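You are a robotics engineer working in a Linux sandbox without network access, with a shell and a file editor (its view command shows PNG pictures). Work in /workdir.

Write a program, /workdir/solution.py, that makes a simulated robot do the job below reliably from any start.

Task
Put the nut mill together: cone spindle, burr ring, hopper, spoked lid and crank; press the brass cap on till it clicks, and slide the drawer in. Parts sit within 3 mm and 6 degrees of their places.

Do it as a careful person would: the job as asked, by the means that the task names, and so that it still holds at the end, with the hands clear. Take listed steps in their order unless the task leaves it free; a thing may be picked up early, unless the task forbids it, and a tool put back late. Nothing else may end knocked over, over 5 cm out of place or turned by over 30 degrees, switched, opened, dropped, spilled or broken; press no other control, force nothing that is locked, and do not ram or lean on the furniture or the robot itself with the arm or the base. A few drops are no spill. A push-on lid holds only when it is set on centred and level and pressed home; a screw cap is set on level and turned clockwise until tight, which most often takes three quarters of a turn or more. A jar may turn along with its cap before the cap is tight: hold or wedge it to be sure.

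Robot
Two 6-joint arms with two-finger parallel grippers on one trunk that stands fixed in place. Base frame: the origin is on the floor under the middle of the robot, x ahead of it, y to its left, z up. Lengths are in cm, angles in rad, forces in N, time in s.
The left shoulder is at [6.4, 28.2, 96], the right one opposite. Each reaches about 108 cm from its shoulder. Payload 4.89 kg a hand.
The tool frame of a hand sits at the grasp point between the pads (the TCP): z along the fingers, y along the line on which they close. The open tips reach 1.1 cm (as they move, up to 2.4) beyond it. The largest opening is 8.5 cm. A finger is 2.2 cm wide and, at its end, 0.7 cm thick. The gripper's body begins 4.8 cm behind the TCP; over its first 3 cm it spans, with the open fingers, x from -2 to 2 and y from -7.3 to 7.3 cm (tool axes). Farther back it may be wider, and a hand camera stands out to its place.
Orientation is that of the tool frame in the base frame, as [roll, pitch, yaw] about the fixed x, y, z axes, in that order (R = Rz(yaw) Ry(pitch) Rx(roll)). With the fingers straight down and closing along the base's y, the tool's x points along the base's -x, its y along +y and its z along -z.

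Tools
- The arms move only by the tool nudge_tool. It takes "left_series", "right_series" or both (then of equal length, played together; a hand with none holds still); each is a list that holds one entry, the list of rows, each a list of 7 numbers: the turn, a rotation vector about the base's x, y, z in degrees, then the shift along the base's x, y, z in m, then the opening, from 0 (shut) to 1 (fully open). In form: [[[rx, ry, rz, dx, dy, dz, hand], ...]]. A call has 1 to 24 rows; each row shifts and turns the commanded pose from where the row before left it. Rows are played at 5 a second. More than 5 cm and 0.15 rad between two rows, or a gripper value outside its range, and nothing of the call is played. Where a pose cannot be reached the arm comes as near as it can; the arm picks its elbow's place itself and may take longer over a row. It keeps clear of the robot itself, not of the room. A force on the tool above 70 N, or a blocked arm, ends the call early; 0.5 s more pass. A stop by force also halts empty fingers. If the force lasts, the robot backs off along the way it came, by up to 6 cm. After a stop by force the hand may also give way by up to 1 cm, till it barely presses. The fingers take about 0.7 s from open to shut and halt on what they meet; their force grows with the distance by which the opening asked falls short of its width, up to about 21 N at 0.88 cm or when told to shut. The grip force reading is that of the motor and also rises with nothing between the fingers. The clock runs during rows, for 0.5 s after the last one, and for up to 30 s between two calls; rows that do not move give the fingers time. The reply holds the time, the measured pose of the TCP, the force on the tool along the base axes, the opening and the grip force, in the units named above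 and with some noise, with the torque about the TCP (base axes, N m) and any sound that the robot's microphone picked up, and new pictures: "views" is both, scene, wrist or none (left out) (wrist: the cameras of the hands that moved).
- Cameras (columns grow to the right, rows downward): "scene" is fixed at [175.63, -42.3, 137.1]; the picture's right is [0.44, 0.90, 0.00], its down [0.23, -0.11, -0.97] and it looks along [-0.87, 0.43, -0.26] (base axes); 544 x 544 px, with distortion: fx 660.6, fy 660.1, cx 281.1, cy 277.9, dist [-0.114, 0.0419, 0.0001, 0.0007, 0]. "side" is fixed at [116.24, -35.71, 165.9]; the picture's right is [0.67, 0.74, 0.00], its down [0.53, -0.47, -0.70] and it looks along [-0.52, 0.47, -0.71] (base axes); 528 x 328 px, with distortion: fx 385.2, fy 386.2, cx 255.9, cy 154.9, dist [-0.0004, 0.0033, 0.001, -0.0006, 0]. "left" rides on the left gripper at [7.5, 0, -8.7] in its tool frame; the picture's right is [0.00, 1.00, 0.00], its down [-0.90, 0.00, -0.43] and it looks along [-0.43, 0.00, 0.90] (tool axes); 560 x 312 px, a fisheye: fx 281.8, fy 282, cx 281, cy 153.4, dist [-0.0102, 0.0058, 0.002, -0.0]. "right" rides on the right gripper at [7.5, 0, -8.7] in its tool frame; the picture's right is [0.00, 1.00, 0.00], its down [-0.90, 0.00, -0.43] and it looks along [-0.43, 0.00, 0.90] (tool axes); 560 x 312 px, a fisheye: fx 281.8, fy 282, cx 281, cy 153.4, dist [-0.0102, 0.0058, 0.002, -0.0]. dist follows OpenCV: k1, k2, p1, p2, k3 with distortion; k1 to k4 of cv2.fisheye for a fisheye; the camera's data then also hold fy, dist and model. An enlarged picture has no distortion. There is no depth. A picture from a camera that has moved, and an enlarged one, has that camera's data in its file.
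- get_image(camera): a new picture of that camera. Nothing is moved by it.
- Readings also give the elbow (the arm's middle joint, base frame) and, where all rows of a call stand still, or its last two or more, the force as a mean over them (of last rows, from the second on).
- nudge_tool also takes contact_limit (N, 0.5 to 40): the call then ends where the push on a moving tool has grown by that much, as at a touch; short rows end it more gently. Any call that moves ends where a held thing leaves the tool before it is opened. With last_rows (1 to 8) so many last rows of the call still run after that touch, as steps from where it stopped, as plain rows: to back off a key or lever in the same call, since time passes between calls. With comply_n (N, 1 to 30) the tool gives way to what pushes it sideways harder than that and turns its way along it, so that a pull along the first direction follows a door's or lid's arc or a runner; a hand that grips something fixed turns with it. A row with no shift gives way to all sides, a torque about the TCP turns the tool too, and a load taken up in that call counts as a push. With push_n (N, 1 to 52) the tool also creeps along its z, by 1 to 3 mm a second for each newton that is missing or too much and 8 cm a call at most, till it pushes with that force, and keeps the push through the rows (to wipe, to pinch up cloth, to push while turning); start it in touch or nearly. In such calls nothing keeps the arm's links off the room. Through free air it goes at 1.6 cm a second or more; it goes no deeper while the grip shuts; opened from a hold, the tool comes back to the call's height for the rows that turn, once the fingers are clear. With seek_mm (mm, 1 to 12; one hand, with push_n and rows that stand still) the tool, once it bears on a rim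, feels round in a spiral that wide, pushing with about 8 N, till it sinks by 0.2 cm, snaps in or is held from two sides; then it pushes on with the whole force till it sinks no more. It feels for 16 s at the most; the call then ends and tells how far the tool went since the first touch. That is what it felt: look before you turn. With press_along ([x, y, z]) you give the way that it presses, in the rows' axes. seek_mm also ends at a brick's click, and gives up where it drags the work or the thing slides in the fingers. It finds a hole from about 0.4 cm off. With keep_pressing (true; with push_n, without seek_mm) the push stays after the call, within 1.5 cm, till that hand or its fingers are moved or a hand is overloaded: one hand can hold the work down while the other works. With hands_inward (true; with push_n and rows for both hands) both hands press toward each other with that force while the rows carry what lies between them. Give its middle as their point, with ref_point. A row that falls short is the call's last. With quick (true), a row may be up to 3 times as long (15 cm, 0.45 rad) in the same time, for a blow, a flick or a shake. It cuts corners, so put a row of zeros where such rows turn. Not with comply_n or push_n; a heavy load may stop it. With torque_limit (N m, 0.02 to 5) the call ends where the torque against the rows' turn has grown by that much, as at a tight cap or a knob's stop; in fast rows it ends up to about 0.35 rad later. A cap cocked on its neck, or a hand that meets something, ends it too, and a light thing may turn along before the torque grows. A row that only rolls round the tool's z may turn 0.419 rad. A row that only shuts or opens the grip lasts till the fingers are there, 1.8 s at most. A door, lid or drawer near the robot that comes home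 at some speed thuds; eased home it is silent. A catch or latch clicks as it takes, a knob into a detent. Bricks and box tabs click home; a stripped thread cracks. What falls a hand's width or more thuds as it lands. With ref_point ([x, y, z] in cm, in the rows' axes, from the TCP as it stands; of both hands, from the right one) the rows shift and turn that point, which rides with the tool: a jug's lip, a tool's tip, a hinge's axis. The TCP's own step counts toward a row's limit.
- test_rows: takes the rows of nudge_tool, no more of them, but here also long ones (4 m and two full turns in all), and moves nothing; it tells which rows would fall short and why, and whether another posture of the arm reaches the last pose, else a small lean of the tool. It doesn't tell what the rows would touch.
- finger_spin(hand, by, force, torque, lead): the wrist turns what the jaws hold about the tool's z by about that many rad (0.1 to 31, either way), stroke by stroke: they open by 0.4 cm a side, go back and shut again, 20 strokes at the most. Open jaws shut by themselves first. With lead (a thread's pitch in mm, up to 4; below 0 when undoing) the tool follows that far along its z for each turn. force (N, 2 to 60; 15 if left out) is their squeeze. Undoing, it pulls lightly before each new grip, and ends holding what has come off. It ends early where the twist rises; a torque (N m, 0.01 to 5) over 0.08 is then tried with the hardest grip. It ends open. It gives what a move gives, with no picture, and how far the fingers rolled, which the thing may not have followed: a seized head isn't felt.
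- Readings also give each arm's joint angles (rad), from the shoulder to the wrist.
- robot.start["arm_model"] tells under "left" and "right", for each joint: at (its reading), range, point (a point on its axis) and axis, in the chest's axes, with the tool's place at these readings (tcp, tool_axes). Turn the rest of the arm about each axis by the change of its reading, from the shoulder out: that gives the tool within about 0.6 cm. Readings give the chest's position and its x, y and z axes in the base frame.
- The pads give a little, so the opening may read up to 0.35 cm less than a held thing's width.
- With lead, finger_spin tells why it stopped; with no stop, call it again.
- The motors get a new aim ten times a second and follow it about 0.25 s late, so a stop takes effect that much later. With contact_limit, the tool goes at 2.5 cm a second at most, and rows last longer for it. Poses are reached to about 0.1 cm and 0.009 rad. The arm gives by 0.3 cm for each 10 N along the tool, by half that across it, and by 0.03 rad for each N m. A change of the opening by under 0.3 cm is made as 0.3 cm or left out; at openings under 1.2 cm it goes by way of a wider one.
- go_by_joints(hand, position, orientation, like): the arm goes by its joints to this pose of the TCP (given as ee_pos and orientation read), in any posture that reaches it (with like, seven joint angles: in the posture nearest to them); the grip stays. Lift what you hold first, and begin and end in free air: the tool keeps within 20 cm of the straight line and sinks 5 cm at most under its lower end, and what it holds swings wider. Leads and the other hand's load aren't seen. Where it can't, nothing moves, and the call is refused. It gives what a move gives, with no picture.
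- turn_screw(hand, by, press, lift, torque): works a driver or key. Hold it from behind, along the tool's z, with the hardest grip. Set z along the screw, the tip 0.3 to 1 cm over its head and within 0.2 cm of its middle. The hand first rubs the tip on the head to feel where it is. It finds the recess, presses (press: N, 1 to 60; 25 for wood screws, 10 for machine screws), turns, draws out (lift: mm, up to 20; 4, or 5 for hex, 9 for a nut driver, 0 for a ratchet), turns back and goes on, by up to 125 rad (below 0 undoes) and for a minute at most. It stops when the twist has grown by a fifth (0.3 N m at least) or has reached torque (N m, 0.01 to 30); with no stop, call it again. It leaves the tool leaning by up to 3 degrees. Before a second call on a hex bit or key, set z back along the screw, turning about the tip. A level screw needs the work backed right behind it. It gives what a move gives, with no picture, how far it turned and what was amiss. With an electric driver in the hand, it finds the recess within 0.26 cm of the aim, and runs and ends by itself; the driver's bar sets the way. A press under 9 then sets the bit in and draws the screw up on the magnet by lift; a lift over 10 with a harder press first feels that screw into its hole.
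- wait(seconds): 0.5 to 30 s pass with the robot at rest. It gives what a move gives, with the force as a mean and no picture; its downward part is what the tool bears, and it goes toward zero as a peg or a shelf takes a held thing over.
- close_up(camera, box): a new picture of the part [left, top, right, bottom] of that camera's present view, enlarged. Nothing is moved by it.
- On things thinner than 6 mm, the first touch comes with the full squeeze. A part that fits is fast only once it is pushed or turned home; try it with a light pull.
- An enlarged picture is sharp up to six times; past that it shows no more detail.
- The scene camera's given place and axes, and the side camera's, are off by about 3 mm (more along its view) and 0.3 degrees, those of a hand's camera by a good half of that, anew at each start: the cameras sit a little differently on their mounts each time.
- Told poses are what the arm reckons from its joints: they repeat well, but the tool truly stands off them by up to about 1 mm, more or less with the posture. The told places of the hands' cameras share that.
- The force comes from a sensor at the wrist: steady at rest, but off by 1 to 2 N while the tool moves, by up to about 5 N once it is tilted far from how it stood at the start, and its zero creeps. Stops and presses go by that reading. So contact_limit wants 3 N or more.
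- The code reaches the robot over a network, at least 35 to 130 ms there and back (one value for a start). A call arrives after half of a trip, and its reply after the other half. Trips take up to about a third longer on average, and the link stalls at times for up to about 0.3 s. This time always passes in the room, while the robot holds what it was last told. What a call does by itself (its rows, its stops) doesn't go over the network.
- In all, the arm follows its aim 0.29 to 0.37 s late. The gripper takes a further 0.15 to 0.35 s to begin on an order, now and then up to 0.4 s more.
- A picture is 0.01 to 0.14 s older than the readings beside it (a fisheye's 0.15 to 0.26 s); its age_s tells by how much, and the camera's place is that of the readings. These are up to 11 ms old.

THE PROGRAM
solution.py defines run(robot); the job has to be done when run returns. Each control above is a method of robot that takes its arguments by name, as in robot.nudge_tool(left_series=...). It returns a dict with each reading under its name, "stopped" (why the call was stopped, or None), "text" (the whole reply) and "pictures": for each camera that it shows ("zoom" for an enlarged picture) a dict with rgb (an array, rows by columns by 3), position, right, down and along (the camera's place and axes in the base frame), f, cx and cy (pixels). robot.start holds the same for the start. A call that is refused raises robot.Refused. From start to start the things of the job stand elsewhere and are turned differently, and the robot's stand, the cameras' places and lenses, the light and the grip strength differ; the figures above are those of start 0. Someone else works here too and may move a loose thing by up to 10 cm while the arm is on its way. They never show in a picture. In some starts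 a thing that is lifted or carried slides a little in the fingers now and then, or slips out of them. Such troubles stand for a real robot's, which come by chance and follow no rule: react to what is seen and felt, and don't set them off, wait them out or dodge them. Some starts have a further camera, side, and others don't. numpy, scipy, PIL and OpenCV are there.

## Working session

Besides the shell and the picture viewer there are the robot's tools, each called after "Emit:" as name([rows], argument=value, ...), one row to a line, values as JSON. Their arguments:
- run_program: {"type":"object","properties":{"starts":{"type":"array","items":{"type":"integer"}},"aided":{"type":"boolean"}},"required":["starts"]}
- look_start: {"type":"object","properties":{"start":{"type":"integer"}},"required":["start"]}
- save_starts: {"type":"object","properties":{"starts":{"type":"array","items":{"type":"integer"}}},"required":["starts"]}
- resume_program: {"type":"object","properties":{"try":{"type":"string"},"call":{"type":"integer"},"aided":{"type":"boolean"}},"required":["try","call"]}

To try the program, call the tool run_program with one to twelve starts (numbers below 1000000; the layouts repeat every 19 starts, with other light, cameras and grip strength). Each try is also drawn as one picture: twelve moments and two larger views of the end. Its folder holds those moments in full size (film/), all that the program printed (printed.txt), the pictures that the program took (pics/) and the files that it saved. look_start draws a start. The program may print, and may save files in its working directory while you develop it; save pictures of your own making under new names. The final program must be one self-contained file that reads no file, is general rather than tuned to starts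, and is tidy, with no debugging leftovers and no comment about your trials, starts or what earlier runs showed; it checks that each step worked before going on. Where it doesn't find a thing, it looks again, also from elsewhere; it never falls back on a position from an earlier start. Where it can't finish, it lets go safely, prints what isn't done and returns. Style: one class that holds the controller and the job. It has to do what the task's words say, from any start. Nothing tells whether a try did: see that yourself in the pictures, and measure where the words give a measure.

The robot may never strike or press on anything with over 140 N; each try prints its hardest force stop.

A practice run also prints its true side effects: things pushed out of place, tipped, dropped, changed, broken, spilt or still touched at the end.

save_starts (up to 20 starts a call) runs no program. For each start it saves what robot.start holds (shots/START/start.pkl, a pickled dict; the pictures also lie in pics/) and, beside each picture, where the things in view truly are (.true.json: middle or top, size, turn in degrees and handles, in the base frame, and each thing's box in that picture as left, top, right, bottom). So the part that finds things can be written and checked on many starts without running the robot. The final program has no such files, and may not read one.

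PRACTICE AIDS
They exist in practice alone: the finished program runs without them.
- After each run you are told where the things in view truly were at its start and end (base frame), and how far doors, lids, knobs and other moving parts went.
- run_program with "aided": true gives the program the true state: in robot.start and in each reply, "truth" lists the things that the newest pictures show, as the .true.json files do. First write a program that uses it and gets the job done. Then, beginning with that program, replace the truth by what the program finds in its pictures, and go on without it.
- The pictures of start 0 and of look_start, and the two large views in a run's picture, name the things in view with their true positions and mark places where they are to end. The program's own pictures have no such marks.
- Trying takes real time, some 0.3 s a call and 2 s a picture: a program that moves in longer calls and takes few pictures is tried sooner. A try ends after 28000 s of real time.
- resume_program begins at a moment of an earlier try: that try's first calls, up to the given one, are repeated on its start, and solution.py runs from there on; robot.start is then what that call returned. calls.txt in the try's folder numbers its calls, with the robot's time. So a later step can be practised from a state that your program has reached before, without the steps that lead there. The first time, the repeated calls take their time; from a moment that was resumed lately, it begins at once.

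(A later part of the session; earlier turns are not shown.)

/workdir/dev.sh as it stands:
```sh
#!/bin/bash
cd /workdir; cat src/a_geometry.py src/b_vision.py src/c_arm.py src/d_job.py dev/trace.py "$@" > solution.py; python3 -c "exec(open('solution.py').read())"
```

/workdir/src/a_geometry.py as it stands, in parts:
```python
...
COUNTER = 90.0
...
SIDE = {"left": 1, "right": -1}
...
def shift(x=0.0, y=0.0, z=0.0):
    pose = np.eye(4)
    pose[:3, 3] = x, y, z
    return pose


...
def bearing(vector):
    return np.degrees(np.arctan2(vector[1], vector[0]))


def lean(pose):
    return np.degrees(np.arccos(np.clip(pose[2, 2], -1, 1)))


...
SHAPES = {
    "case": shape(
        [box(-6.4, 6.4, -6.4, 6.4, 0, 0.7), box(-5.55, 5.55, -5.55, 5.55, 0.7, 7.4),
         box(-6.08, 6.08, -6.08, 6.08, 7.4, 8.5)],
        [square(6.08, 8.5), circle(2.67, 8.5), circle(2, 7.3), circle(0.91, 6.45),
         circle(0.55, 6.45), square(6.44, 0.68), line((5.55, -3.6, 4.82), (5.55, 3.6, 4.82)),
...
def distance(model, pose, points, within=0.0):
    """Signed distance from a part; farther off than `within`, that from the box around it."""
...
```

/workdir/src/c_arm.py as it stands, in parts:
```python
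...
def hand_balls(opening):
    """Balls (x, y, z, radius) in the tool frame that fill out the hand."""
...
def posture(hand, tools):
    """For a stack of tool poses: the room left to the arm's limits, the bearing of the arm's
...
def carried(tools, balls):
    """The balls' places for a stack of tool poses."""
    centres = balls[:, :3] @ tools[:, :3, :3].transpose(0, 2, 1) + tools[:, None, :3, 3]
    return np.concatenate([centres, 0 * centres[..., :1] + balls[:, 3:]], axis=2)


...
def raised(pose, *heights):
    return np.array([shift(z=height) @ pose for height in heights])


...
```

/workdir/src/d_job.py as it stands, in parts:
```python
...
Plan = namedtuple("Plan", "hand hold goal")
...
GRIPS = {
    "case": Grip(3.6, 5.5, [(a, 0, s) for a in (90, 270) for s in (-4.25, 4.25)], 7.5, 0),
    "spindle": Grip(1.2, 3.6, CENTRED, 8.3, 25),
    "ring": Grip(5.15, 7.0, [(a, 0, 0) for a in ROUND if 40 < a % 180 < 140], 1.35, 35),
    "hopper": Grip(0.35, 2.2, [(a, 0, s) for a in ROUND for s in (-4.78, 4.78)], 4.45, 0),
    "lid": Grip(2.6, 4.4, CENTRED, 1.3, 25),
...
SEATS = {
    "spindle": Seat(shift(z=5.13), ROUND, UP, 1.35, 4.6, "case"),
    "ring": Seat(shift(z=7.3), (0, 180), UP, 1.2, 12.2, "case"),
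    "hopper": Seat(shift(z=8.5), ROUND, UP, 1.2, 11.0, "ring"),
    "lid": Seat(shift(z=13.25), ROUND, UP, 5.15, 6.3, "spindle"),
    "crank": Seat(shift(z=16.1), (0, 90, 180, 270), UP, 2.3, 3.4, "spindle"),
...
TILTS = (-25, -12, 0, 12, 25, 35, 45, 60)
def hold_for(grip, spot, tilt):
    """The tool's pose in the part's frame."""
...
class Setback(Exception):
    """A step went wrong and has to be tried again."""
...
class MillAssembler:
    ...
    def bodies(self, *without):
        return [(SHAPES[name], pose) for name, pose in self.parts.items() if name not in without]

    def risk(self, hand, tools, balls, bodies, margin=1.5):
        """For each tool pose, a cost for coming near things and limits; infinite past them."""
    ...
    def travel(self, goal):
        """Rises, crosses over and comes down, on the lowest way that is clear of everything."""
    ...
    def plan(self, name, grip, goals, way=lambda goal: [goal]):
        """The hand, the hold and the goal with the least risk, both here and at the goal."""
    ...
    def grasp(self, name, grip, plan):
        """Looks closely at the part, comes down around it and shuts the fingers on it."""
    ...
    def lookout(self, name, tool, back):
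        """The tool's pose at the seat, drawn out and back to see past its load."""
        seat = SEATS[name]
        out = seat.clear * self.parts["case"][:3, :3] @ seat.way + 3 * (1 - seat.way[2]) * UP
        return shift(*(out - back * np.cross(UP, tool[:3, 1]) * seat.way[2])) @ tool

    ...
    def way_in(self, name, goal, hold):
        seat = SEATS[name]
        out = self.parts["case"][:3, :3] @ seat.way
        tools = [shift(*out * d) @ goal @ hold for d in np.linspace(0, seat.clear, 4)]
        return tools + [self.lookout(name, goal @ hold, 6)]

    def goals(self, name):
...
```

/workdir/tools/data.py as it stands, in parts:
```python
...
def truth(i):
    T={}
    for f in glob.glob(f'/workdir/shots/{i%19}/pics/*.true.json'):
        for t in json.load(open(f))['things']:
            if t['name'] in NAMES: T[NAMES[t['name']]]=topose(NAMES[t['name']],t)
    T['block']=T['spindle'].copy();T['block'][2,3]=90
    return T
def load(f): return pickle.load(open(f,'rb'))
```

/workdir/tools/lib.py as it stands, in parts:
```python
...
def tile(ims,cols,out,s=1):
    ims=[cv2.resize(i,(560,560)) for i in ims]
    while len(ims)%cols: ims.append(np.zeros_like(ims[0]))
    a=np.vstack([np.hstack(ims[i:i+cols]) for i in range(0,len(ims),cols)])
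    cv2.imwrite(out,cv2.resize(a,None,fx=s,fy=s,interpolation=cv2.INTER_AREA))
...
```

```bash
cd /workdir && sed -n 1,420p src/d_job.py
```

```text
# ---------------------------------------------------------------- the job

# width: of the part between the pads. opening: on the way in and out. spots: (bearing in the
# part's frame, ahead, aside) of the grip. height: of the pads' lowest corner. tilt: the best one.
Grip = namedtuple("Grip", "width opening spots height tilt")
# place: in the case's frame. way: out of the seat. depth: how far out it first touches.
# clear: how far out it is free to move sideways. guide: the part it is lined up on.
Seat = namedtuple("Seat", "place yaws way depth clear guide")
Plan = namedtuple("Plan", "hand hold goal")

ROUND = range(0, 360, 15)
CENTRED = [(about, 0, 0) for about in ROUND]
GRIPS = {
    "case": Grip(3.6, 5.5, [(a, 0, s) for a in (90, 270) for s in (-4.25, 4.25)], 7.5, 0),
    "spindle": Grip(1.2, 3.6, CENTRED, 8.3, 25),
    "ring": Grip(5.15, 7.0, [(a, 0, 0) for a in ROUND if 40 < a % 180 < 140], 1.35, 35),
    "hopper": Grip(0.35, 2.2, [(a, 0, s) for a in ROUND for s in (-4.78, 4.78)], 4.45, 0),
    "lid": Grip(2.6, 4.4, CENTRED, 1.3, 25),
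    "crank": Grip(2.4, 4.0, [(a, 0, 0) for a in ROUND if 40 < a < 320], 0.6, 25),
    "cap": Grip(2.1, 3.8, CENTRED, 0.25, 25),
    "drawer": Grip(7.2, 8.5, [(a, s * x, 0) for a, s in ((0, 1), (180, -1))
                              for x in (2.0, 2.8, 3.6)], 1.0, 25),
    "knob": Grip(1.8, 3.6, [(0, 7.7, 0), (180, -7.7, 0)], 1.1, 35),
}
SEATS = {
    "spindle": Seat(shift(z=5.13), ROUND, UP, 1.35, 4.6, "case"),
    "ring": Seat(shift(z=7.3), (0, 180), UP, 1.2, 12.2, "case"),
    "hopper": Seat(shift(z=8.5), ROUND, UP, 1.2, 11.0, "ring"),
    "lid": Seat(shift(z=13.25), ROUND, UP, 5.15, 6.3, "spindle"),
    "crank": Seat(shift(z=16.1), (0, 90, 180, 270), UP, 2.3, 3.4, "spindle"),
    "cap": Seat(shift(z=17.58), ROUND, UP, 0.8, 2.0, "spindle"),
    "drawer": Seat(shift(5.2, 0, 1.14), (0,), np.array([1.0, 0, 0]), 5.9, 6.4, "case"),
}
DRAWER_HOME = shift(0.33, 0, 1.0)
YAWS = {"case": range(0, 180, 5), "hopper": [0], "lid": [0], "drawer": range(0, 360, 4),
        "crank": range(0, 360, 4), "block": range(0, 90, 6), "ring": range(0, 180, 15), "cap": [0]}
TILTS = (-25, -12, 0, 12, 25, 35, 45, 60)


def hold_for(grip, spot, tilt):
    """The tool's pose in the part's frame."""
    about, ahead, aside = spot
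    tip, turned = tip_reach(grip.width), hand_turn(0, tilt)
    bite = apply(turned, (-0.5 * np.clip(tilt / 25, -1, 1), 0, tip - 0.3))
    lowest = apply(turned, [(-1.1, 0, tip), (1.1, 0, tip)])[:, 2].min()
    return turn(z=about) @ shift(ahead - bite[0], aside, grip.height - lowest) @ turned


def corners(model, pose):
    return apply(pose, np.stack(np.meshgrid(*zip(*bounds(model))), axis=-1).reshape(-1, 3))


def overlap(body, others, gap=0.0):
    """Whether the (model, pose) body comes nearer than `gap` to one of the others."""
    return any(distance(*a, apply(b[1], b[0].edges[:, :3]), gap).min() < gap
               for other in others for a, b in ((body, other), (other, body)))


class Setback(Exception):
    """A step went wrong and has to be tried again."""


class Missing(Setback):
    """A part is not where it was."""


class MillAssembler:
    def __init__(self, robot):
        self.robot = robot
        self.readings = dict(robot.start)
        self.hand = "right"
        self.aim = self.tool()
        self.opening = FULL_OPENING
        self.camera_error = {}
        self.parts = {}
        self.mounted = []
        self.clutter = cKDTree(np.zeros((1, 3)))
        self.held = None
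        self.in_hand = np.eye(4)

    # ------------------------------------------------------------ moving

    def tool(self):
        pose = shift(*self.readings[self.hand + "_ee_pos"])
        angles = self.readings[self.hand + "_orientation"]
        pose[:3, :3] = Rotation.from_euler("xyz", angles).as_matrix()
        return pose

    def play(self, tools, **options):
        """Leads the working hand through the poses. Returns why it was stopped, if it was."""
        for first in range(0, len(tools), 24):
            rows = []
            for tool in tools[first:first + 24]:
                step = [*turn_between(self.aim, tool), *(tool[:3, 3] - self.aim[:3, 3]) / 100]
                rows.append([*map(float, step), self.opening / FULL_OPENING])
                self.aim = tool
            reply = self.robot.nudge_tool(**{self.hand + "_series": [rows]}, views="none", **options)
            self.readings.update(reply)
            self.keep_track(tools[first:first + 24], reply["stopped"])
            if reply["stopped"]:
                return reply["stopped"]
        return None

    def keep_track(self, tools, stopped):
        """Draws the aim toward the measured pose. The arm comes to rest a little off each time,
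        so one reading is only half believed."""
        now = self.tool()
        if stopped:
            self.aim = min(tools, key=lambda tool: np.linalg.norm(tool[:3, 3] - now[:3, 3]))
        off = now[:3, 3] - self.aim[:3, 3]
        share = 0.5 if np.linalg.norm(off) < 0.4 else 1.0
        place = self.aim[:3, 3] + share * off
        self.aim = turn(*share * turn_between(self.aim, now)) @ self.aim
        self.aim[:3, 3] = place

    def move(self, goal, step=3.0, **options):
        return self.play([*straight(self.hand, self.aim, goal, step), goal], **options)

    def feel(self, goal, step=0.1, limit=4.0):
        """A slow move that ends at a touch."""
        return self.play(straight(self.hand, self.aim, goal, step), contact_limit=limit)

    def set_fingers(self, opening):
        self.opening = opening
        self.play([self.aim] * 4)

    def bodies(self, *without):
        return [(SHAPES[name], pose) for name, pose in self.parts.items() if name not in without]

    def risk(self, hand, tools, balls, bodies, margin=1.5):
        """For each tool pose, a cost for coming near things and limits; infinite past them."""
        room, _, arm = posture(hand, tools)
        balls = np.concatenate([carried(tools, balls), arm], axis=1)
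        centres, radii = balls[..., :3], balls[..., 3]
        gaps = [distance(*body, centres, radii.ravel() + margin) for body in bodies]
        gaps = (np.array(gaps + [centres[..., 2] - COUNTER]) - radii).min(axis=2)
        loose = self.clutter.query(centres, distance_upper_bound=8)[0] - radii
        cost = (np.maximum(1 - gaps / margin, 0) ** 2).sum(axis=0)
        cost += 0.5 * (np.maximum(1 - loose / (margin + 0.5), 0) ** 2).sum(axis=1)
        cost += 2 * np.maximum(1 - room / 4, 0) ** 2
        return np.where((room < 0) | (gaps.min(axis=0) < 0), np.inf, cost)

    def travel(self, goal):
        """Rises, crosses over and comes down, on the lowest way that is clear of everything."""
        balls = hand_balls(self.readings[self.hand + "_opening"])
        if self.held:
            load = apply(self.in_hand, np.vstack([SHAPES[self.held].edges[::2, :3], (0, 0, 0)]))
            balls = np.vstack([balls, np.c_[load, np.zeros(len(load))]])
        hand, routes = self.hand, []
        middle = shift(58, 28 * SIDE[hand], 110) @ hand_turn(-80 * SIDE[hand], 15)
        for detour in ([], [middle]):
            for rise in (0, 3, 6, 10, 15, 20, 26):
                level = min(self.aim[2, 3], goal[2, 3]) + rise
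                tops = [lifted(hand, pose, level) for pose in (self.aim, *detour, goal)]
                stops = [self.aim, *tops, goal]
                route = np.concatenate([straight(hand, *leg, 3.0) for leg in zip(stops, stops[1:])])
                cost = np.minimum(self.risk(hand, route, balls, self.bodies(self.held), 2.5), 99)
                routes.append((cost.sum() + 0.1 * len(route), route))
                if not cost.any():
                    break
            if min(cost for cost, _ in routes) < 10:
                break
        stopped = self.play([*min(routes, key=lambda route: route[0])[1], goal, goal])
        self.check_load()
        if stopped:
            raise Setback(f"the arm was stopped on its way: {stopped}")

    def park(self):
        self.travel(shift(38, 48 * SIDE[self.hand], 124) @ hand_turn(180, 0))

    def use(self, hand):
        """Makes this the working hand, with the other one out of its way."""
        if hand != self.hand:
            self.park()
            self.hand = hand
            self.aim = self.tool()
            self.opening = min(self.readings[hand + "_opening"], FULL_OPENING)

    # ------------------------------------------------------------ looking

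    def picture(self, frame):
        """An enlarged view of that box of the working hand's camera."""
        picture = self.robot.close_up(camera=self.hand, box=frame)["pictures"]["zoom"]
        told, tool = shift(*picture["position"]), self.tool()
        axes = np.c_[picture["right"], picture["down"], picture["along"]]
        told[:3, :3] = Rotation.from_matrix(axes).as_matrix()
        error = self.camera_error.get(self.hand, np.eye(4))
        balls = carried(tool[None], hand_balls(self.readings[self.hand + "_opening"]))[0]
        if self.held:
            self.parts[self.held] = tool @ self.in_hand
        return make_view(picture, tool @ error @ inverse(tool) @ told, balls)

    def pixels(self, tool, points):
        """About where the points lie in the fisheye picture, and that picture's size."""
        lens = self.robot.start["pictures"][self.hand]
        local = apply(inverse(tool @ CAMERA), points)
        angle = np.arctan2(np.linalg.norm(local[..., :2], axis=-1), local[..., 2])
        pixels = [lens["cx"], lens["cy"]] + lens["f"] * angle[..., None] * unit(local[..., :2])
        return pixels, np.array(lens["rgb"].shape[1::-1])

    def zoom(self, points):
        pixels, size = self.pixels(self.tool(), points)
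        low, high = np.clip([pixels.min(axis=0), pixels.max(axis=0)], 0, size)
        half = np.clip(0.5 * (high - low).max() + 12, 47, size.min() / 2)
        middle = np.clip((low + high) / 2, half, size - half)
        return self.picture([int(round(v)) for v in (*(middle - half), *(middle + half))])

    def calibrate(self):
        """Finds how far the camera is off its told place, from how it sees the fingers."""
        errors = []
        for opening in (2.0, 3.0, 4.2):
            self.set_fingers(opening)
            opening, tool = self.readings[self.hand + "_opening"], self.tool()
            model = pads(opening, tip_reach(opening))
            view = self.zoom(apply(tool, model.edges[:, :3]))._replace(balls=np.zeros((0, 4)))
            found = fit(model, tool, [view], (0.18, 0.18, 0.18, 0, 0, 0))
            errors.append((inverse(found.pose) @ tool)[:3, 3] * (found.support > 0.5))
        self.camera_error[self.hand] = shift(*np.median(errors, axis=0))

    def survey(self):
        """Overlapping views from above, with both hands if they are empty."""
        views = []
        for hand in [self.hand] if self.held else sorted(SIDE, key=lambda h: h == self.hand):
            self.use(hand)
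            places = (42, 26, 10) if hand == "left" else (-28, -12, 4)
            for x, heading, tilt in ((52, 60, 25.5), (67, 60, 25.5), (82, 55, 25.5), (94, 30, 35)):
                places = places[::-1]
                for y in places:
                    turned = hand_turn(-SIDE[hand] * heading, tilt)
                    tool = shift(x, y, COUNTER + 40) @ turned @ shift(*-CAMERA[:3, 3])
                    if posture(hand, tool[None])[0][0] > 0:
                        self.travel(tool)
                        if hand not in self.camera_error:
                            self.calibrate()
                        if not self.held and self.opening < FULL_OPENING:
                            self.set_fingers(FULL_OPENING)
                        views.append(self.picture([128, 0, 434, 306]))
        return views

    def take_stock(self):
        """Finds the case, the loose parts and whatever else stands on the counter."""
        views = self.survey()

        def refined(name, pose):
            near = sorted(views, key=lambda v: np.linalg.norm(v.camera[:3, 3] - pose[:3, 3]))
            return fit(SHAPES[name], pose, near[:5], (0.2, 0.2, 0, 0, 0, 3)).pose

        hidden = [(SHAPES[self.held], self.in_hand)] if self.held else []
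        layer = fuser([flatten(view, []) for view in views])
        case = refined("case", search(layer, SHAPES["case"], np.eye(4), YAWS["case"], 1)[0][1])
        if case[:3, 0] @ self.parts.get("case", case)[:3, 0] < 0:
            case = case @ turn(z=180)
        self.set_case(case)
        self.parts = {n: p for n, p in self.parts.items() if n in ("case", self.held, *self.mounted)}
        flat_views = [flatten(view, self.bodies(self.held)) for view in views]
        layer = fuser(flat_views)
        for name in YAWS:
            if name not in self.parts:
                for _, pose in search(layer, SHAPES[name], np.eye(4), YAWS[name]):
                    if not overlap((SHAPES[name], pose), self.bodies(self.held)):
                        self.parts[name] = refined(name, pose)
                        break
        if "block" in self.parts:
            self.parts.setdefault("spindle", self.parts["block"] @ shift(z=0.5))
        points = raised_points(flat_views, layer)
        for model, pose in self.bodies(self.held):
            points = points[solid_distance(bounds(model), apply(inverse(pose), points)) > 1.5]
        columns = np.vstack([points - drop * UP for drop in range(13)] + [np.zeros(3)])
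        self.clutter = cKDTree(np.unique(np.round(columns[columns[:, 2] > COUNTER] * 2) / 2, axis=0))

    def set_case(self, pose):
        motion = pose @ inverse(self.parts.get("case", pose))
        self.parts.update({name: motion @ self.parts[name] for name in self.mounted}, case=pose)

    def vantage(self, eyes, point):
        """Takes a hand's camera to the handiest of the places, with the point in its view."""
        options = []
        tools = np.array([shift(*eye) @ hand_turn(heading, tilt) @ shift(*-CAMERA[:3, 3])
                          for eye in eyes for heading in ROUND for tilt in (0, 25, 45, 60)])
        seen = unit(np.array([apply(inverse(tool @ CAMERA), point) for tool in tools]))
        off = np.hypot(seen[:, 0] / 0.5, (seen[:, 1] + 0.1) / 0.25)
        tools, off = tools[off < 1], off[off < 1]
        for hand in [self.hand] if self.held else SIDE:
            cost = self.risk(hand, tools, hand_balls(FULL_OPENING), self.bodies(self.held), 2.5)
            cost += 0.3 * off ** 2 + 0.5 * (hand != self.hand)
            options.append((cost.min(), hand, tools[cost.argmin()]))
        cost, hand, tool = min(options, key=lambda option: option[0])
        if np.isinf(cost):
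            raise Setback("no place to look from")
        self.use(hand)
        self.travel(tool)

    def measure(self, name, views, spread, frame=None, least=0.45):
        """Fits the part to the views, starting from where it is thought to be."""
        found = fit(SHAPES[name], self.parts[name], views, spread, frame, self.bodies(name))
        if found.support < least:
            raise Missing(f"the {name} is not where it was")
        if name == "case":
            self.set_case(found.pose)
        self.parts[name] = found.pose
        return found.pose

    def view_of(self, name):
        return self.zoom(apply(self.parts[name], SHAPES[name].edges[:, :3]))

    def find_front(self):
        """The case looks the same both ways round from above; its label tells the front."""
        case = self.parts["case"]
        self.vantage(apply(case, [(x, y, 24) for x in (-16, 16) for y in (-5, 0, 5)]),
                     apply(case, (0, 0, 6)))
        view = self.view_of("case")
        case = self.measure("case", [view], (0.3, 0.3, 0.1, 0, 0, 2))
        self.set_case(max((case, case @ turn(z=180)),
                          key=lambda pose: paint_likeness(SHAPES["case"], pose, [view])))

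    # ------------------------------------------------------------ handling

    def plan(self, name, grip, goals, way=lambda goal: [goal]):
        """The hand, the hold and the goal with the least risk, both here and at the goal."""
        model, others = SHAPES[name], self.bodies(name)
        shut = hand_balls(grip.width + 0.4)
        both = np.vstack([shut, hand_balls(grip.opening)])
        holds = np.array([hold_for(grip, spot, tilt) for spot in grip.spots for tilt in TILTS])
        liking = np.tile(((np.array(TILTS) - grip.tilt) / 22) ** 2, len(grip.spots))

        def coming_down(hand, pose, some_holds):
            tools = np.concatenate([raised(pose @ hold, 0, 3, 7) for hold in some_holds])
            cost = self.risk(hand, tools, both, others + [(model, pose)])
            return cost.reshape(-1, 3).max(axis=1)

        starts = [(cost, hand, hold) for hand in SIDE for cost, hold in zip(
            coming_down(hand, self.parts[name], holds) + liking + 0.3 * (hand != self.hand), holds)]
        best, least = None, np.inf
        for cost, hand, hold in sorted(starts, key=lambda start: start[0])[:60]:
            if cost >= least:
                break
            for goal in goals:
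                tools = np.array([tool for tool in way(goal, hold)])
                total = cost + self.risk(hand, tools, shut, others).max()
                if total < least:
                    total += coming_down(hand, goal, [hold])[0]
                if total < least:
                    best, least = Plan(hand, hold, goal), total
        if best is None:
            raise Setback(f"no hand can take the {name} to its place")
        return best

    def grasp(self, name, grip, plan):
        """Looks closely at the part, comes down around it and shuts the fingers on it."""
        self.use(plan.hand)
        self.set_fingers(grip.opening)
        self.travel(shift(z=7) @ self.parts[name] @ plan.hold)
        pose = self.measure(name, [self.view_of(name)], SPREADS[name])
        self.move(shift(z=4) @ pose @ plan.hold)
        self.move(shift(z=2.5) @ pose @ plan.hold)
        if self.feel(pose @ plan.hold, step=0.4, limit=6):
            raise Missing(f"the fingers met something at the {name}")
        self.set_fingers(0.0)
        self.held, self.in_hand = name, inverse(self.tool()) @ pose
        self.width = grip.width
        self.check_load()

    def check_load(self):
        if self.held and abs(self.readings[self.hand + "_opening"] - self.width) > min(0.5, 0.7 * self.width):
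            name, self.held = self.held, None
            raise Missing(f"the {name} is not in the fingers")

    def measure_load(self):
        """The part may have shifted in the fingers."""
        self.check_load()
        self.parts[self.held] = self.tool() @ self.in_hand
        pads_middle = self.tool() @ shift(z=tip_reach(self.width) - 0.8)
        pose = self.measure(self.held, [self.view_of(self.held)], (0.2, 0.06, 0.2, 1, 3, 1.5), pads_middle)
        self.in_hand = inverse(self.tool()) @ pose

    def let_go(self, opening):
        self.parts[self.held] = self.tool() @ self.in_hand
        self.held = None
        self.set_fingers(opening)
        self.move(shift(z=7) @ self.aim, 1.5)

    def lookout(self, name, tool, back):
        """The tool's pose at the seat, drawn out and back to see past its load."""
        seat = SEATS[name]
        out = seat.clear * self.parts["case"][:3, :3] @ seat.way + 3 * (1 - seat.way[2]) * UP
        return shift(*(out - back * np.cross(UP, tool[:3, 1]) * seat.way[2])) @ tool

    def best_lookout(self, name, tool):
        guide = SEATS[name].guide
        marks = apply(self.parts[guide], SHAPES[guide].edges[:, :3])
        marks = marks[marks[:, 2] > marks[:, 2].max() - 2.5]
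        options = []
        for back in range(2, 11):
            stand = self.lookout(name, tool, back)
            load = SHAPES[name], stand @ self.in_hand
            balls = carried(stand[None], hand_balls(self.width))[0][:-7]
            eye = (stand @ CAMERA)[:3, 3]
            seen = [unhidden(marks + 0.5 * way, eye, [load], balls) for way in np.eye(3) - 0.5]
            cost = self.risk(self.hand, stand[None], hand_balls(self.width), self.bodies(name))[0]
            options.append((cost + 0.1 * back - 3 * np.mean(seen), back, stand))
        return min(options)[2]

    def way_in(self, name, goal, hold):
        seat = SEATS[name]
        out = self.parts["case"][:3, :3] @ seat.way
        tools = [shift(*out * d) @ goal @ hold for d in np.linspace(0, seat.clear, 4)]
        return tools + [self.lookout(name, goal @ hold, 6)]

    def goals(self, name):
        seat, base = SEATS[name], self.parts["case"].copy()
        if seat.guide == "spindle":
            spindle = self.parts["spindle"]
            top = apply(spindle, (0, 0, 12.8))
            base = shift(*top[:2], top[2] - 17.93) @ turn(z=bearing(spindle[:3, 0]))
        elif seat.guide == "ring":
            base[:2, 3] = apply(self.parts["ring"], (0, 0, 2.4))[:2]
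        return [base @ seat.place @ turn(z=yaw) for yaw in seat.yaws]

    def sight_seat(self, name):
        guide = SEATS[name].guide
```

```bash
cd /workdir && sed -n 420,900p src/d_job.py
```

```text
        guide = SEATS[name].guide
        if guide == "spindle":
            top = self.parts["spindle"] @ shift(z=12.4)
            view = self.zoom(apply(top, [(x, y, z) for x in (-1, 1) for y in (-1, 1) for z in (-2, 1)]))
            self.measure("spindle", [view], (0.15, 0.15, 0.05, 0.3, 0.3, 18), top)
        else:
            view = self.view_of("case")
            self.measure("case", [view], (0.2, 0.2, 0.08, 0, 0, 1.5))
            if guide == "ring":
                self.measure("ring", [self.view_of("ring")], (0.06, 0.06, 0.02, 0, 0, 1))

    def mount(self, name):
        seat, grip = SEATS[name], GRIPS[name]
        plan = self.plan(name, grip, self.goals(name), lambda goal, hold: self.way_in(name, goal, hold))
        self.grasp(name, grip, plan)
        self.move(shift(z=3) @ self.aim, 0.8)
        self.measure_load()
        self.travel(self.best_lookout(name, plan.goal @ inverse(self.in_hand)))
        self.measure_load()
        self.sight_seat(name)
        goal = min(self.goals(name), key=lambda g: np.linalg.norm(turn_between(g, plan.goal)))
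        out = self.parts["case"][:3, :3] @ seat.way
        tool = goal @ inverse(self.in_hand)
        self.move(shift(*out * seat.clear) @ tool, 1.5)
        self.feel(shift(*out * (seat.depth + 0.7)) @ tool, 0.5)
        self.feel(shift(*out * (seat.depth + 0.4)) @ tool, 0.5)
        self.insert(name, goal, out)
        if name == "cap":
            self.play([self.aim] * 8, push_n=20, press_along=[0, 0, -1])
        self.let_go(grip.opening)
        self.mounted.append(name)

    def insert(self, name, goal, out):
        across = np.array([np.cross(out, (0, 1, 0)), np.cross(out, np.cross(out, (0, 1, 0)))])
        offsets = [(0, 0)] + [(r * np.cos(a), r * np.sin(a)) for r in (0.09, 0.18) for a in np.arange(6) * 2.1 + (np.arange(6) > 2)]
        for offset in offsets:
            tool = shift(*(np.array(offset) @ unit(across))) @ goal @ inverse(self.in_hand)
            now = (self.aim[:3, 3] - tool[:3, 3]) @ out
            self.move(shift(*out * now) @ tool, 0.2)
            self.feel(shift(*out * -0.25) @ tool)
            left = (self.tool()[:3, 3] - tool[:3, 3]) @ out
            if left < (0.7 if name == "cap" else 0.35):
                return
            self.move(shift(*out * 0.4) @ self.aim, 0.2)
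            self.measure_load()
        raise Setback(f"the {name} does not go in")

    def shut_drawer(self):
        home = self.parts["case"] @ DRAWER_HOME
        plan = self.plan("drawer", GRIPS["knob"], [home], lambda goal, hold: [goal @ hold])
        self.grasp("drawer", GRIPS["knob"], plan)
        way = -self.parts["case"][:3, 0]
        left = (home[:3, 3] - self.parts["drawer"][:3, 3]) @ way
        self.feel(shift(*way * (left + 0.3)) @ self.aim, 0.15, 5)
        self.let_go(GRIPS["knob"].opening)

    def assemble(self):
        self.take_stock()
        self.find_front()
        for name in SEATS:
            self.mount(name)
        self.shut_drawer()
        self.park()


SPREADS = {name: (0.3, 0.3, 0.05, 0, 0, 0 if name in ("hopper", "lid", "cap") else 3) for name in SHAPES}
SPREADS["spindle"] = (0.3, 0.3, 0.05, 0.5, 0.5, 18)


def run(robot):
    MillAssembler(robot).assemble()
```

View /workdir/start0/pics/000_side.png

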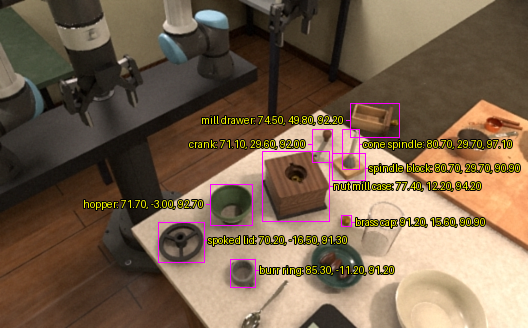

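```bash
cd /workdir && ls runs | tail -20 && cat runs/012_start32/printed.txt | cut -c1-220 | tail -70 && cat tools/lib.py tools/fv.py tools/data.py && tail -5 runs/012_start32/calls.txt | cut -c1-200
```

```text
002_start4
003_start13
004_start13
006_start13
007_start10
007_start3
007_start6
007_start8
008_start13
009_start13
010_start13
010_start32
011_start32
011_start51
012_start32
   fit001 other sup 0.90 [ 50.55  12.63 119.05] yaw -60.1 lean 154.4 d [0.03 0.09 0.24] r [ 0.  0. -0.]
   fit002 other sup 0.87 [ 50.56  12.62 119.09] yaw -60.1 lean 154.4 d [0.04 0.08 0.28] r [0. 0. 0.]
   fit003 other sup 0.81 [ 50.49  12.61 118.91] yaw -60.1 lean 154.4 d [-0.03  0.07  0.1 ] r [-0. -0.  0.]
   fit004 other sup 0.85 [ 50.52   1.38 118.61] yaw 59.9 lean 154.4 d [-0.02  0.07 -0.17] r [-0.  0.  0.]
   fit005 other sup 0.85 [ 50.52   1.39 118.6 ] yaw 59.9 lean 154.4 d [-0.02  0.08 -0.18] r [-0.  0.  0.]
   fit006 other sup 0.85 [ 50.53   1.4  118.6 ] yaw 59.9 lean 154.4 d [-0.01  0.09 -0.18] r [-0.  0.  0.]
STOCK cpu 39.1 t 103.0 {'left': array([-0.05,  0.07,  0.25]), 'right': array([ 0.02,  0.05, -0.19])}
   case [63.83  4.78 90.  ] yaw 177.0 lean 0.0
   hopper [ 61.17 -11.66  90.  ] yaw 0.0 lean 0.0
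   lid [ 64.69 -25.86  90.  ] yaw 0.0 lean 0.0
   drawer [49.93  8.37 90.  ] yaw 82.4 lean 0.0
   crank [57.66 30.61 90.  ] yaw -106.0 lean 0.0
   block [72.12 17.34 90.  ] yaw 85.2 lean 0.0
   ring [49.24 -7.18 90.  ] yaw 27.2 lean 0.0
   cap [54.7  35.96 90.  ] yaw 0.0 lean 0.0
   spindle [72.12 17.34 90.5 ] yaw 85.2 lean 0.0
   fit007 case sup 0.91 [63.75  4.91 89.91] yaw 177.1 lean 0.0 d [-0.09  0.13 -0.09] r [0.   0.   0.09]
PLAN spindle t145 right head 10->-3 tilt 25 cpu 8.0
   fit008 spindle sup 0.97 [71.99 17.46 90.5 ] yaw 85.9 lean 0.2 d [-0.13  0.12 -0.  ] r [0.17 0.07 0.67]
   t166 [6] stop=None p [ 71.56  17.33 101.45] off [ 0.01 -0.01 -0.05] F [0.6, -1.0, 0.7] T [0.09, 0.13, 0.12] op 3.63
   fit009 spindle sup 0.99 [71.97 17.58 93.47] yaw 85.8 lean 0.1 d [-0.    0.1  -0.04] r [-0.36 -0.1  -0.13]
   fit010 spindle sup 0.99 [59.74  5.14 99.66] yaw 72.1 lean 0.1 d [-0.02  0.07  0.03] r [ 0.13  0.02 -0.14]
   fit011 case sup 0.97 [63.84  4.93 89.96] yaw 177.0 lean 0.0 d [0.09 0.02 0.05] r [ 0.   -0.   -0.04]
   t181 [4.0] stop=None p [ 63.33   4.78 108.1 ] off [-0.05  0.05  0.01] F [0.0, -1.7, 0.2] T [0.22, 0.11, 0.16] op 1.21
   t182 [4.0] stop=None p [ 63.35   4.78 107.72] off [-0.03  0.05 -0.07] F [0.8, -1.7, -0.5] T [0.21, 0.15, 0.14] op 1.21
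   t188 [4.0] stop=in row 20 (right hand): touch p [ 63.41   4.72 106.05] off [ 0.03 -0.01  0.26] F [0.7, -1.8, 1.2] T [0.21, 0.1, 0.15] op 1.21
PLAN ring t192 right head -18->132 tilt 35 cpu 1.7
   fit012 ring sup 0.99 [49.31 -7.06 89.95] yaw 27.3 lean 0.0 d [ 0.07  0.12 -0.05] r [ 0.   -0.    0.12]
   t204 [6] stop=None p [48.77 -6.87 93.6 ] off [ 0.04  0.01 -0.02] F [1.2, -3.1, 1.6] T [0.37, 0.29, 0.3] op 6.98
   fit013 ring sup 0.96 [49.45 -6.87 92.91] yaw 27.8 lean 0.3 d [ 0.17  0.22 -0.01] r [ 0.33 -0.17  0.64]
   fit014 ring sup 0.95 [ 68.77  -0.03 109.45] yaw 177.0 lean 1.0 d [ 0.23  0.31 -0.01] r [ 0.26 -0.88 -0.16]
   fit015 case sup 0.95 [63.98  4.69 89.96] yaw 177.1 lean 0.0 d [ 0.15 -0.24  0.  ] r [ 0.   -0.    0.06]
   t231 [4.0] stop=None p [ 64.38   4.02 102.81] off [-0.03 -0.03 -0.02] F [-1.4, 2.3, -1.4] T [-0.27, -0.16, -0.01] op 4.99
   t232 [4.0] stop=None p [ 64.42   4.01 102.49] off [ 0.01 -0.04 -0.04] F [-1.5, 1.7, -1.3] T [-0.21, -0.15, -0.05] op 4.99
   t237 [4.0] stop=in row 19 (right hand): touch p [ 64.41   4.05 100.9 ] off [-0.    0.    0.22] F [-0.9, 1.8, 0.0] T [-0.17, -0.1, -0.02] op 4.99
Traceback (most recent call last):
  File "solution.py", line 1202, in run
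    try: Traced(robot).assemble()
         ~~~~~~~~~~~~~~~~~~~~~~^^
  File "solution.py", line 1144, in assemble
    self.mount(name)
    ~~~~~~~~~~^^^^^^
  File "solution.py", line 1097, in mount
    plan = self.plan(name, grip, self.goals(name), lambda goal, hold: self.way_in(name, goal, hold))
  File "solution.py", line 1194, in plan
    t=time.process_time(); p=super().plan(name,*a,**k); T=s.parts[name]@p.hold; G=p.goal@p.hold
                             ~~~~~~~~~~~~^^^^^^^^^^^^^
  File "solution.py", line 1009, in plan
    raise Setback(f"no hand can take the {name} to its place")
<run_path>.Setback: no hand can take the hopper to its place

import sys,time; sys.path.insert(0,'/workdir/tools')
from data import *
for f in ('a_geometry','b_vision','c_arm'): exec(open(f'/workdir/src/{f}.py').read())
np.set_printoptions(precision=2,suppress=True,linewidth=170)
def toolof(L,h):
    T=np.eye(4);T[:3,:3]=Rotation.from_euler('xyz',L[h+'_orientation']).as_matrix();T[:3,3]=L[h+'_ee_pos'];return T
def viewof(f):
    pic,L=load(f);C=np.eye(4);C[:3,:3]=Rotation.from_matrix(np.c_[pic['right'],pic['down'],pic['along']]).as_matrix();C[:3,3]=pic['position']
    h=min(SIDE,key=lambda h:np.linalg.norm(np.array(L[h+'_ee_pos'])-pic['position']))
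    return make_view(pic,C,carried(toolof(L,h)[None],hand_balls(L[h+'_opening']))[0])
def rgb(v): return np.clip(np.exp(v.light)-20,0,255).astype(np.uint8)[...,::-1].copy()
def overlay(v,items,im=None,bodies=()):
    im=rgb(v) if im is None else im
    for m,p in items:
        e=samples_in_view(m,p,v,bodies)
        for u,w in project(v,apply(p,e[:,:3])): cv2.circle(im,(int(round(u*16)),int(round(w*16))),14,(0,255,0),-1,cv2.LINE_AA,4)
    return im
def tile(ims,cols,out,s=1):
    ims=[cv2.resize(i,(560,560)) for i in ims]
    while len(ims)%cols: ims.append(np.zeros_like(ims[0]))
    a=np.vstack([np.hstack(ims[i:i+cols]) for i in range(0,len(ims),cols)])
    cv2.imwrite(out,cv2.resize(a,None,fx=s,fy=s,interpolation=cv2.INTER_AREA))
YAWS=dict(case=range(0,180,5),block=range(0,90,6),ring=range(0,180,15),hopper=[0],lid=[0],crank=range(0,360,4),cap=[0],drawer=range(0,360,4))
# usage: fv.py rundir out cols n1 n2 ...   overlays of saved fits (green: result)
exec(open('/workdir/tools/lib.py').read())
def loadfit(f):
    D=load(f); D['views']=[make_view(dict(rgb=cv2.imdecode(v['jpg'],1),f=v['focal'],cx=v['centre'][0],cy=v['centre'][1]),v['camera'],v['balls']) for v in D['views']]
    D['model']=SHAPES.get(D['name']) or pads(D['opening'],tip_reach(D['opening'])); D['bodies']=[(SHAPES[n],p) for n,p in D['bodies']]
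    return D
if __name__=='__main__' and len(sys.argv)>3:
    ims=[]
    for n in sys.argv[4:]:
        D=loadfit(n if n.endswith('pkl') else f'{sys.argv[1]}/fit{int(n):03d}.pkl')
        for v in D['views']:
            im=overlay(v,[(D['model'],D['out'])],bodies=D['bodies']); cv2.putText(im,f"{n[-22:]} {D['name']} {D['support']:.2f}",(4,16),0,.55,(0,0,255),2); ims.append(im)
    tile(ims,int(sys.argv[3]),sys.argv[2])
import pickle,json,glob,numpy as np
NAMES={'nut mill case':'case','cone spindle':'spindle','burr ring':'ring','hopper':'hopper','spoked lid':'lid','crank':'crank','mill drawer':'drawer','brass cap':'cap'}
def Rz(a):
    a=np.radians(a);T=np.eye(4);T[:2,:2]=[[np.cos(a),-np.sin(a)],[np.sin(a),np.cos(a)]];return T
def topose(n,t):
    yaw=t['yaw']-(90 if n in('case','drawer','ring') else 0)
    T=Rz(yaw);T[:3,3]=t['centre'];T[2,3]=t['foot_top_z'][0]
    if n=='crank':T[:3,3]-=4.05*T[:3,0]
    if n=='drawer':T[:3,3]-=1.85*T[:3,0]
    return T
def truth(i):
    T={}
    for f in glob.glob(f'/workdir/shots/{i%19}/pics/*.true.json'):
        for t in json.load(open(f))['things']:
            if t['name'] in NAMES: T[NAMES[t['name']]]=topose(NAMES[t['name']],t)
    T['block']=T['spindle'].copy();T['block'][2,3]=90
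    return T
def load(f): return pickle.load(open(f,'rb'))
103 231.6 s nudge_tool
104 232.8 s nudge_tool
105 237.4 s nudge_tool
106 239.6 s nudge_tool
107 241.6 s nudge_tool
```

```bash
cd /workdir && cat > tools/off.py <<'EOF'
# offline harness: MillAssembler with a dummy robot
exec(open('/workdir/tools/lib.py').read())
exec(open('/workdir/src/d_job.py').read())
class Dummy:
    def __init__(s,i): s.start=load(f'/workdir/shots/{i%19}/start.pkl')
def job(i,stock=None):
    J=MillAssembler(Dummy(i)); J.parts=truth(i)
    if stock:
        p,c,e=load(stock); J.parts=p; J.clutter=cKDTree(c)
    return J
def seat(J,name):
    J.parts[name]=J.parts['case']@SEATS[name].place; J.mounted.append(name)
def desc(p): return f"{p[:3,3]} yaw {bearing(p[:3,0]):.1f} lean {lean(p):.1f}"
EOF
cat > /tmp/t1.py <<'EOF'
exec(open('/workdir/tools/off.py').read())
J=job(13,'runs/012_start32/stock.pkl'); seat(J,'spindle'); seat(J,'ring')
g=GRIPS['hopper']
for tilt in TILTS:
    h=hold_for(g,(0,0,4.78),tilt)
    for op in (g.width+0.4,g.opening):
        b=carried(h[None],hand_balls(op))[0]
        d=distance(SHAPES['hopper'],np.eye(4),b[:,:3],9)-b[:,3]
        print(tilt,op,d.min().round(2),b[d.argmin()])
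EOF
python3 /tmp/t1.py
```

```text
-25 0.75 0.04 [-1.05  4.    5.57  0.45]
-25 2.2 0.73 [-1.03  3.28  5.6   0.45]
-12 0.75 0.05 [-0.9   4.    5.21  0.45]
-12 2.2 0.75 [-0.89  3.28  5.24  0.45]
0 0.75 0.08 [-0.7   4.    4.84  0.45]
0 2.2 0.8 [-0.7   3.28  4.88  0.45]
12 0.75 0.05 [0.9  4.   5.21 0.45]
12 2.2 0.75 [0.89 3.28 5.24 0.45]
25 0.75 0.04 [1.05 4.   5.57 0.45]
25 2.2 0.73 [1.03 3.28 5.6  0.45]
35 0.75 0.12 [-0.62  4.    5.57  0.45]
35 2.2 0.82 [0.91 3.28 5.83 0.45]
45 0.75 0.09 [-0.7   4.    5.51  0.45]
45 2.2 0.8 [-0.73  3.28  5.53  0.45]
60 0.75 0.02 [-1.48  4.    5.74  0.45]
60 2.2 0.38 [-4.1   2.88  6.68  0.8 ]
```

```bash
cd /workdir && cat > /tmp/t1.py <<'EOF'
exec(open('/workdir/tools/off.py').read())
J=job(13,'runs/012_start32/stock.pkl'); seat(J,'spindle'); seat(J,'ring')
name='hopper';g=GRIPS[name]
both=np.vstack([hand_balls(g.width+0.4),hand_balls(g.opening)])
for tilt in TILTS:
    h=hold_for(g,(0,0,4.78),tilt)
    for nm,pose in (('start',J.parts[name]),('goal',J.goals(name)[12])):
        T=raised(pose@h,0,3,7)
        b=carried(T,both)
        print(tilt,nm,[(n,(distance(SHAPES[n],pose if n==name else p,b[...,:3],b[...,3].ravel()+1.5)-b[...,3]).min().round(2)) for n,p in J.parts.items() if n in('hopper','case','spindle')],posture('right',T)[0])
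t=time.time()
p=J.plan(name,g,J.goals(name),lambda goal,hold:J.way_in(name,goal,hold));print(p,time.time()-t)
EOF
python3 /tmp/t1.py
```

```text
-25 start [('case', np.float64(1.22)), ('hopper', np.float64(0.04)), ('spindle', np.float64(2.5))] [2.38 2.38 2.38]
-25 goal [('case', np.float64(4.53)), ('hopper', np.float64(0.04)), ('spindle', np.float64(0.34))] [-2.24 -3.56 -5.44]
-12 start [('case', np.float64(1.41)), ('hopper', np.float64(0.05)), ('spindle', np.float64(2.58))] [3.24 3.24 3.24]
-12 goal [('case', np.float64(4.47)), ('hopper', np.float64(0.05)), ('spindle', np.float64(-0.13))] [ 2.15  0.77 -1.2 ]
0 start [('case', np.float64(1.45)), ('hopper', np.float64(0.08)), ('spindle', np.float64(2.66))] [3.88 3.88 3.88]
0 goal [('case', np.float64(4.39)), ('hopper', np.float64(0.08)), ('spindle', np.float64(-0.05))] [6.39 4.99 2.98]
12 start [('case', np.float64(1.53)), ('hopper', np.float64(0.05)), ('spindle', np.float64(3.05))] [4.33 4.33 4.33]
12 goal [('case', np.float64(4.47)), ('hopper', np.float64(0.05)), ('spindle', np.float64(-0.13))] [9.14 9.08 7.07]
25 start [('case', np.float64(1.43)), ('hopper', np.float64(0.04)), ('spindle', np.float64(3.97))] [4.51 4.51 4.51]
25 goal [('case', np.float64(4.53)), ('hopper', np.float64(0.04)), ('spindle', np.float64(0.34))] [9.34 9.34 9.34]
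35 start [('case', np.float64(1.07)), ('hopper', np.float64(0.12)), ('spindle', np.float64(4.97))] [4.39 4.39 4.39]
35 goal [('case', np.float64(4.55)), ('hopper', np.float64(0.12)), ('spindle', np.float64(0.96))] [9.13 9.13 9.13]
45 start [('case', np.float64(0.78)), ('hopper', np.float64(0.09)), ('spindle', np.float64(5.91))] [3.95 3.95 3.95]
45 goal [('case', np.float64(4.56)), ('hopper', np.float64(0.09)), ('spindle', np.float64(1.4))] [8.48 8.48 8.48]
60 start [('case', np.float64(0.86)), ('hopper', np.float64(0.02)), ('spindle', np.float64(6.85))] [2.55 2.55 2.55]
60 goal [('case', np.float64(4.54)), ('hopper', np.float64(0.02)), ('spindle', np.float64(1.62))] [6.37 6.37 6.37]Traceback (most recent call last):
  File "/tmp/t1.py", line 12, in <module>
    p=J.plan(name,g,J.goals(name),lambda goal,hold:J.way_in(name,goal,hold));print(p,time.time()-t)
  File "<string>", line 345, in plan
Setback: no hand can take the hopper to its place
```

```bash
cd /workdir && python3 - <<'EOF'
import re
s=open('src/d_job.py').read()
a=s.index('    def plan(self'); b=s.index('    def grasp(self')
s=s[:a]+'''    def plan(self, name, grip, goals, way_in):
        """The hand, the hold and the goal with the least risk, both here and at the goal.
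        way_in gives the poses that lead to a pose of the tool at the goal."""
        pose, others = self.parts[name], self.bodies(name)
        shut = hand_balls(grip.width + 0.4)
        both = np.vstack([shut, hand_balls(grip.opening)])
        holds = np.array([hold_for(grip, spot, tilt) for spot in grip.spots for tilt in TILTS])
        liking = np.tile(((np.array(TILTS) - grip.tilt) / 22) ** 2, len(grip.spots))
        ends = np.concatenate([goal @ holds for goal in goals])
        _, first, same = np.unique(np.round(ends * 50), True, True, axis=0)

        def worst(hand, ways, balls, bodies):
            return self.risk(hand, np.concatenate(ways), balls, bodies).reshape(len(ways), -1).max(1)

        options = []
        for hand in SIDE:
            here = worst(hand, [raised(tool, 0, 3, 7) for tool in pose @ holds], both, self.bodies())
            there = worst(hand, [way_in(tool) for tool in ends[first]], shut, others)
            there += worst(hand, [raised(tool, 0, 3, 7) for tool in ends[first]], both, others)
            cost = there[same].reshape(len(goals), -1) + here + liking + 0.3 * (hand != self.hand)
            goal, hold = np.unravel_index(cost.argmin(), cost.shape)
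            options.append((cost.min(), Plan(hand, holds[hold], goals[goal])))
        cost, plan = min(options, key=lambda option: option[0])
        if np.isinf(cost):
            raise Setback(f"no hand can take the {name} to its place")
        return plan

'''+s[b:]
s=s.replace('''    def way_in(self, name, goal, hold):
        seat = SEATS[name]
        out = self.parts["case"][:3, :3] @ seat.way
        tools = [shift(*out * d) @ goal @ hold for d in np.linspace(0, seat.clear, 4)]
        return tools + [self.lookout(name, goal @ hold, 6)]
''','''    def way_in(self, name, tool):
        seat = SEATS[name]
        out = self.parts["case"][:3, :3] @ seat.way
        tools = [shift(*out * d) @ tool for d in np.linspace(0, seat.clear, 4)]
        return tools + [self.lookout(name, tool, 6)]
''')
s=s.replace("lambda goal, hold: self.way_in(name, goal, hold))","lambda tool: self.way_in(name, tool))")
s=s.replace("lambda goal, hold: [goal @ hold])","lambda tool: [tool])")
a=s.index('    def risk(self'); b=s.index('    def travel(self')
s=s[:a]+'''    def risk(self, hand, tools, balls, bodies, margin=1.5):
        """For each tool pose, a cost for coming near things and limits; infinite past them."""
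        room, _, arm = posture(hand, tools)
        fine, costs = room >= 0, np.full(len(tools), np.inf)
        balls = np.concatenate([carried(tools[fine], balls), arm[fine]], axis=1)
        centres, radii = balls[..., :3], balls[..., 3]
        gaps = [distance(*body, centres, radii.ravel() + margin) for body in bodies]
        gaps = (np.array(gaps + [centres[..., 2] - COUNTER]) - radii).min(axis=2)
        loose = self.clutter.query(centres, distance_upper_bound=8)[0] - radii
        cost = (np.maximum(1 - gaps / margin, 0) ** 2).sum(axis=0)
        cost += 0.5 * (np.maximum(1 - loose / (margin + 0.5), 0) ** 2).sum(axis=1)
        cost += 2 * np.maximum(1 - room[fine] / 4, 0) ** 2
        costs[fine] = np.where(gaps.min(axis=0) < 0, np.inf, cost)
        return costs

'''+s[b:]
open('src/d_job.py','w').write(s)
EOF
cat > /tmp/t1.py <<'EOF'
exec(open('/workdir/tools/off.py').read())
J=job(13,'runs/012_start32/stock.pkl')
for name in SEATS:
    t=time.time()
    p=J.plan(name,GRIPS[name],J.goals(name),lambda tool:J.way_in(name,tool))
    T=J.parts[name]@p.hold; G=p.goal@p.hold
    print(f"PLAN {name} {p.hand} head {bearing(T[:3,1])+90:.0f}->{bearing(G[:3,1])+90:.0f} tilt {np.degrees(np.arcsin(T[2,0])):.0f} cpu {time.time()-t:.1f}", desc(p.goal))
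    J.parts[name]=p.goal; J.mounted.append(name)
EOF
python3 /tmp/t1.py
```

```text
PLAN spindle right head 10->102 tilt 25 cpu 1.2 [63.83  4.78 95.13] yaw 177.0 lean 0.0
PLAN ring right head -18->132 tilt 35 cpu 0.9 [63.83  4.78 97.3 ] yaw 177.0 lean 0.0
PLAN hopper right head 90->-33 tilt 25 cpu 2.3 [63.83  4.78 98.5 ] yaw -123.0 lean 0.0
PLAN lid right head 30->87 tilt 25 cpu 1.0 [ 63.83   4.78 103.25] yaw 57.0 lean 0.0
PLAN crank right head 74->87 tilt 25 cpu 0.9 [ 63.83   4.78 106.1 ] yaw -93.0 lean 0.0
PLAN cap right head 90->87 tilt 25 cpu 1.1 [ 63.83   4.78 107.58] yaw -3.0 lean 0.0
PLAN drawer right head 262->-3 tilt 25 cpu 0.7 [58.64  5.06 91.14] yaw 177.0 lean 0.0
```

```bash
cd /workdir && ./dev.sh && echo ok
```

```text
ok
```

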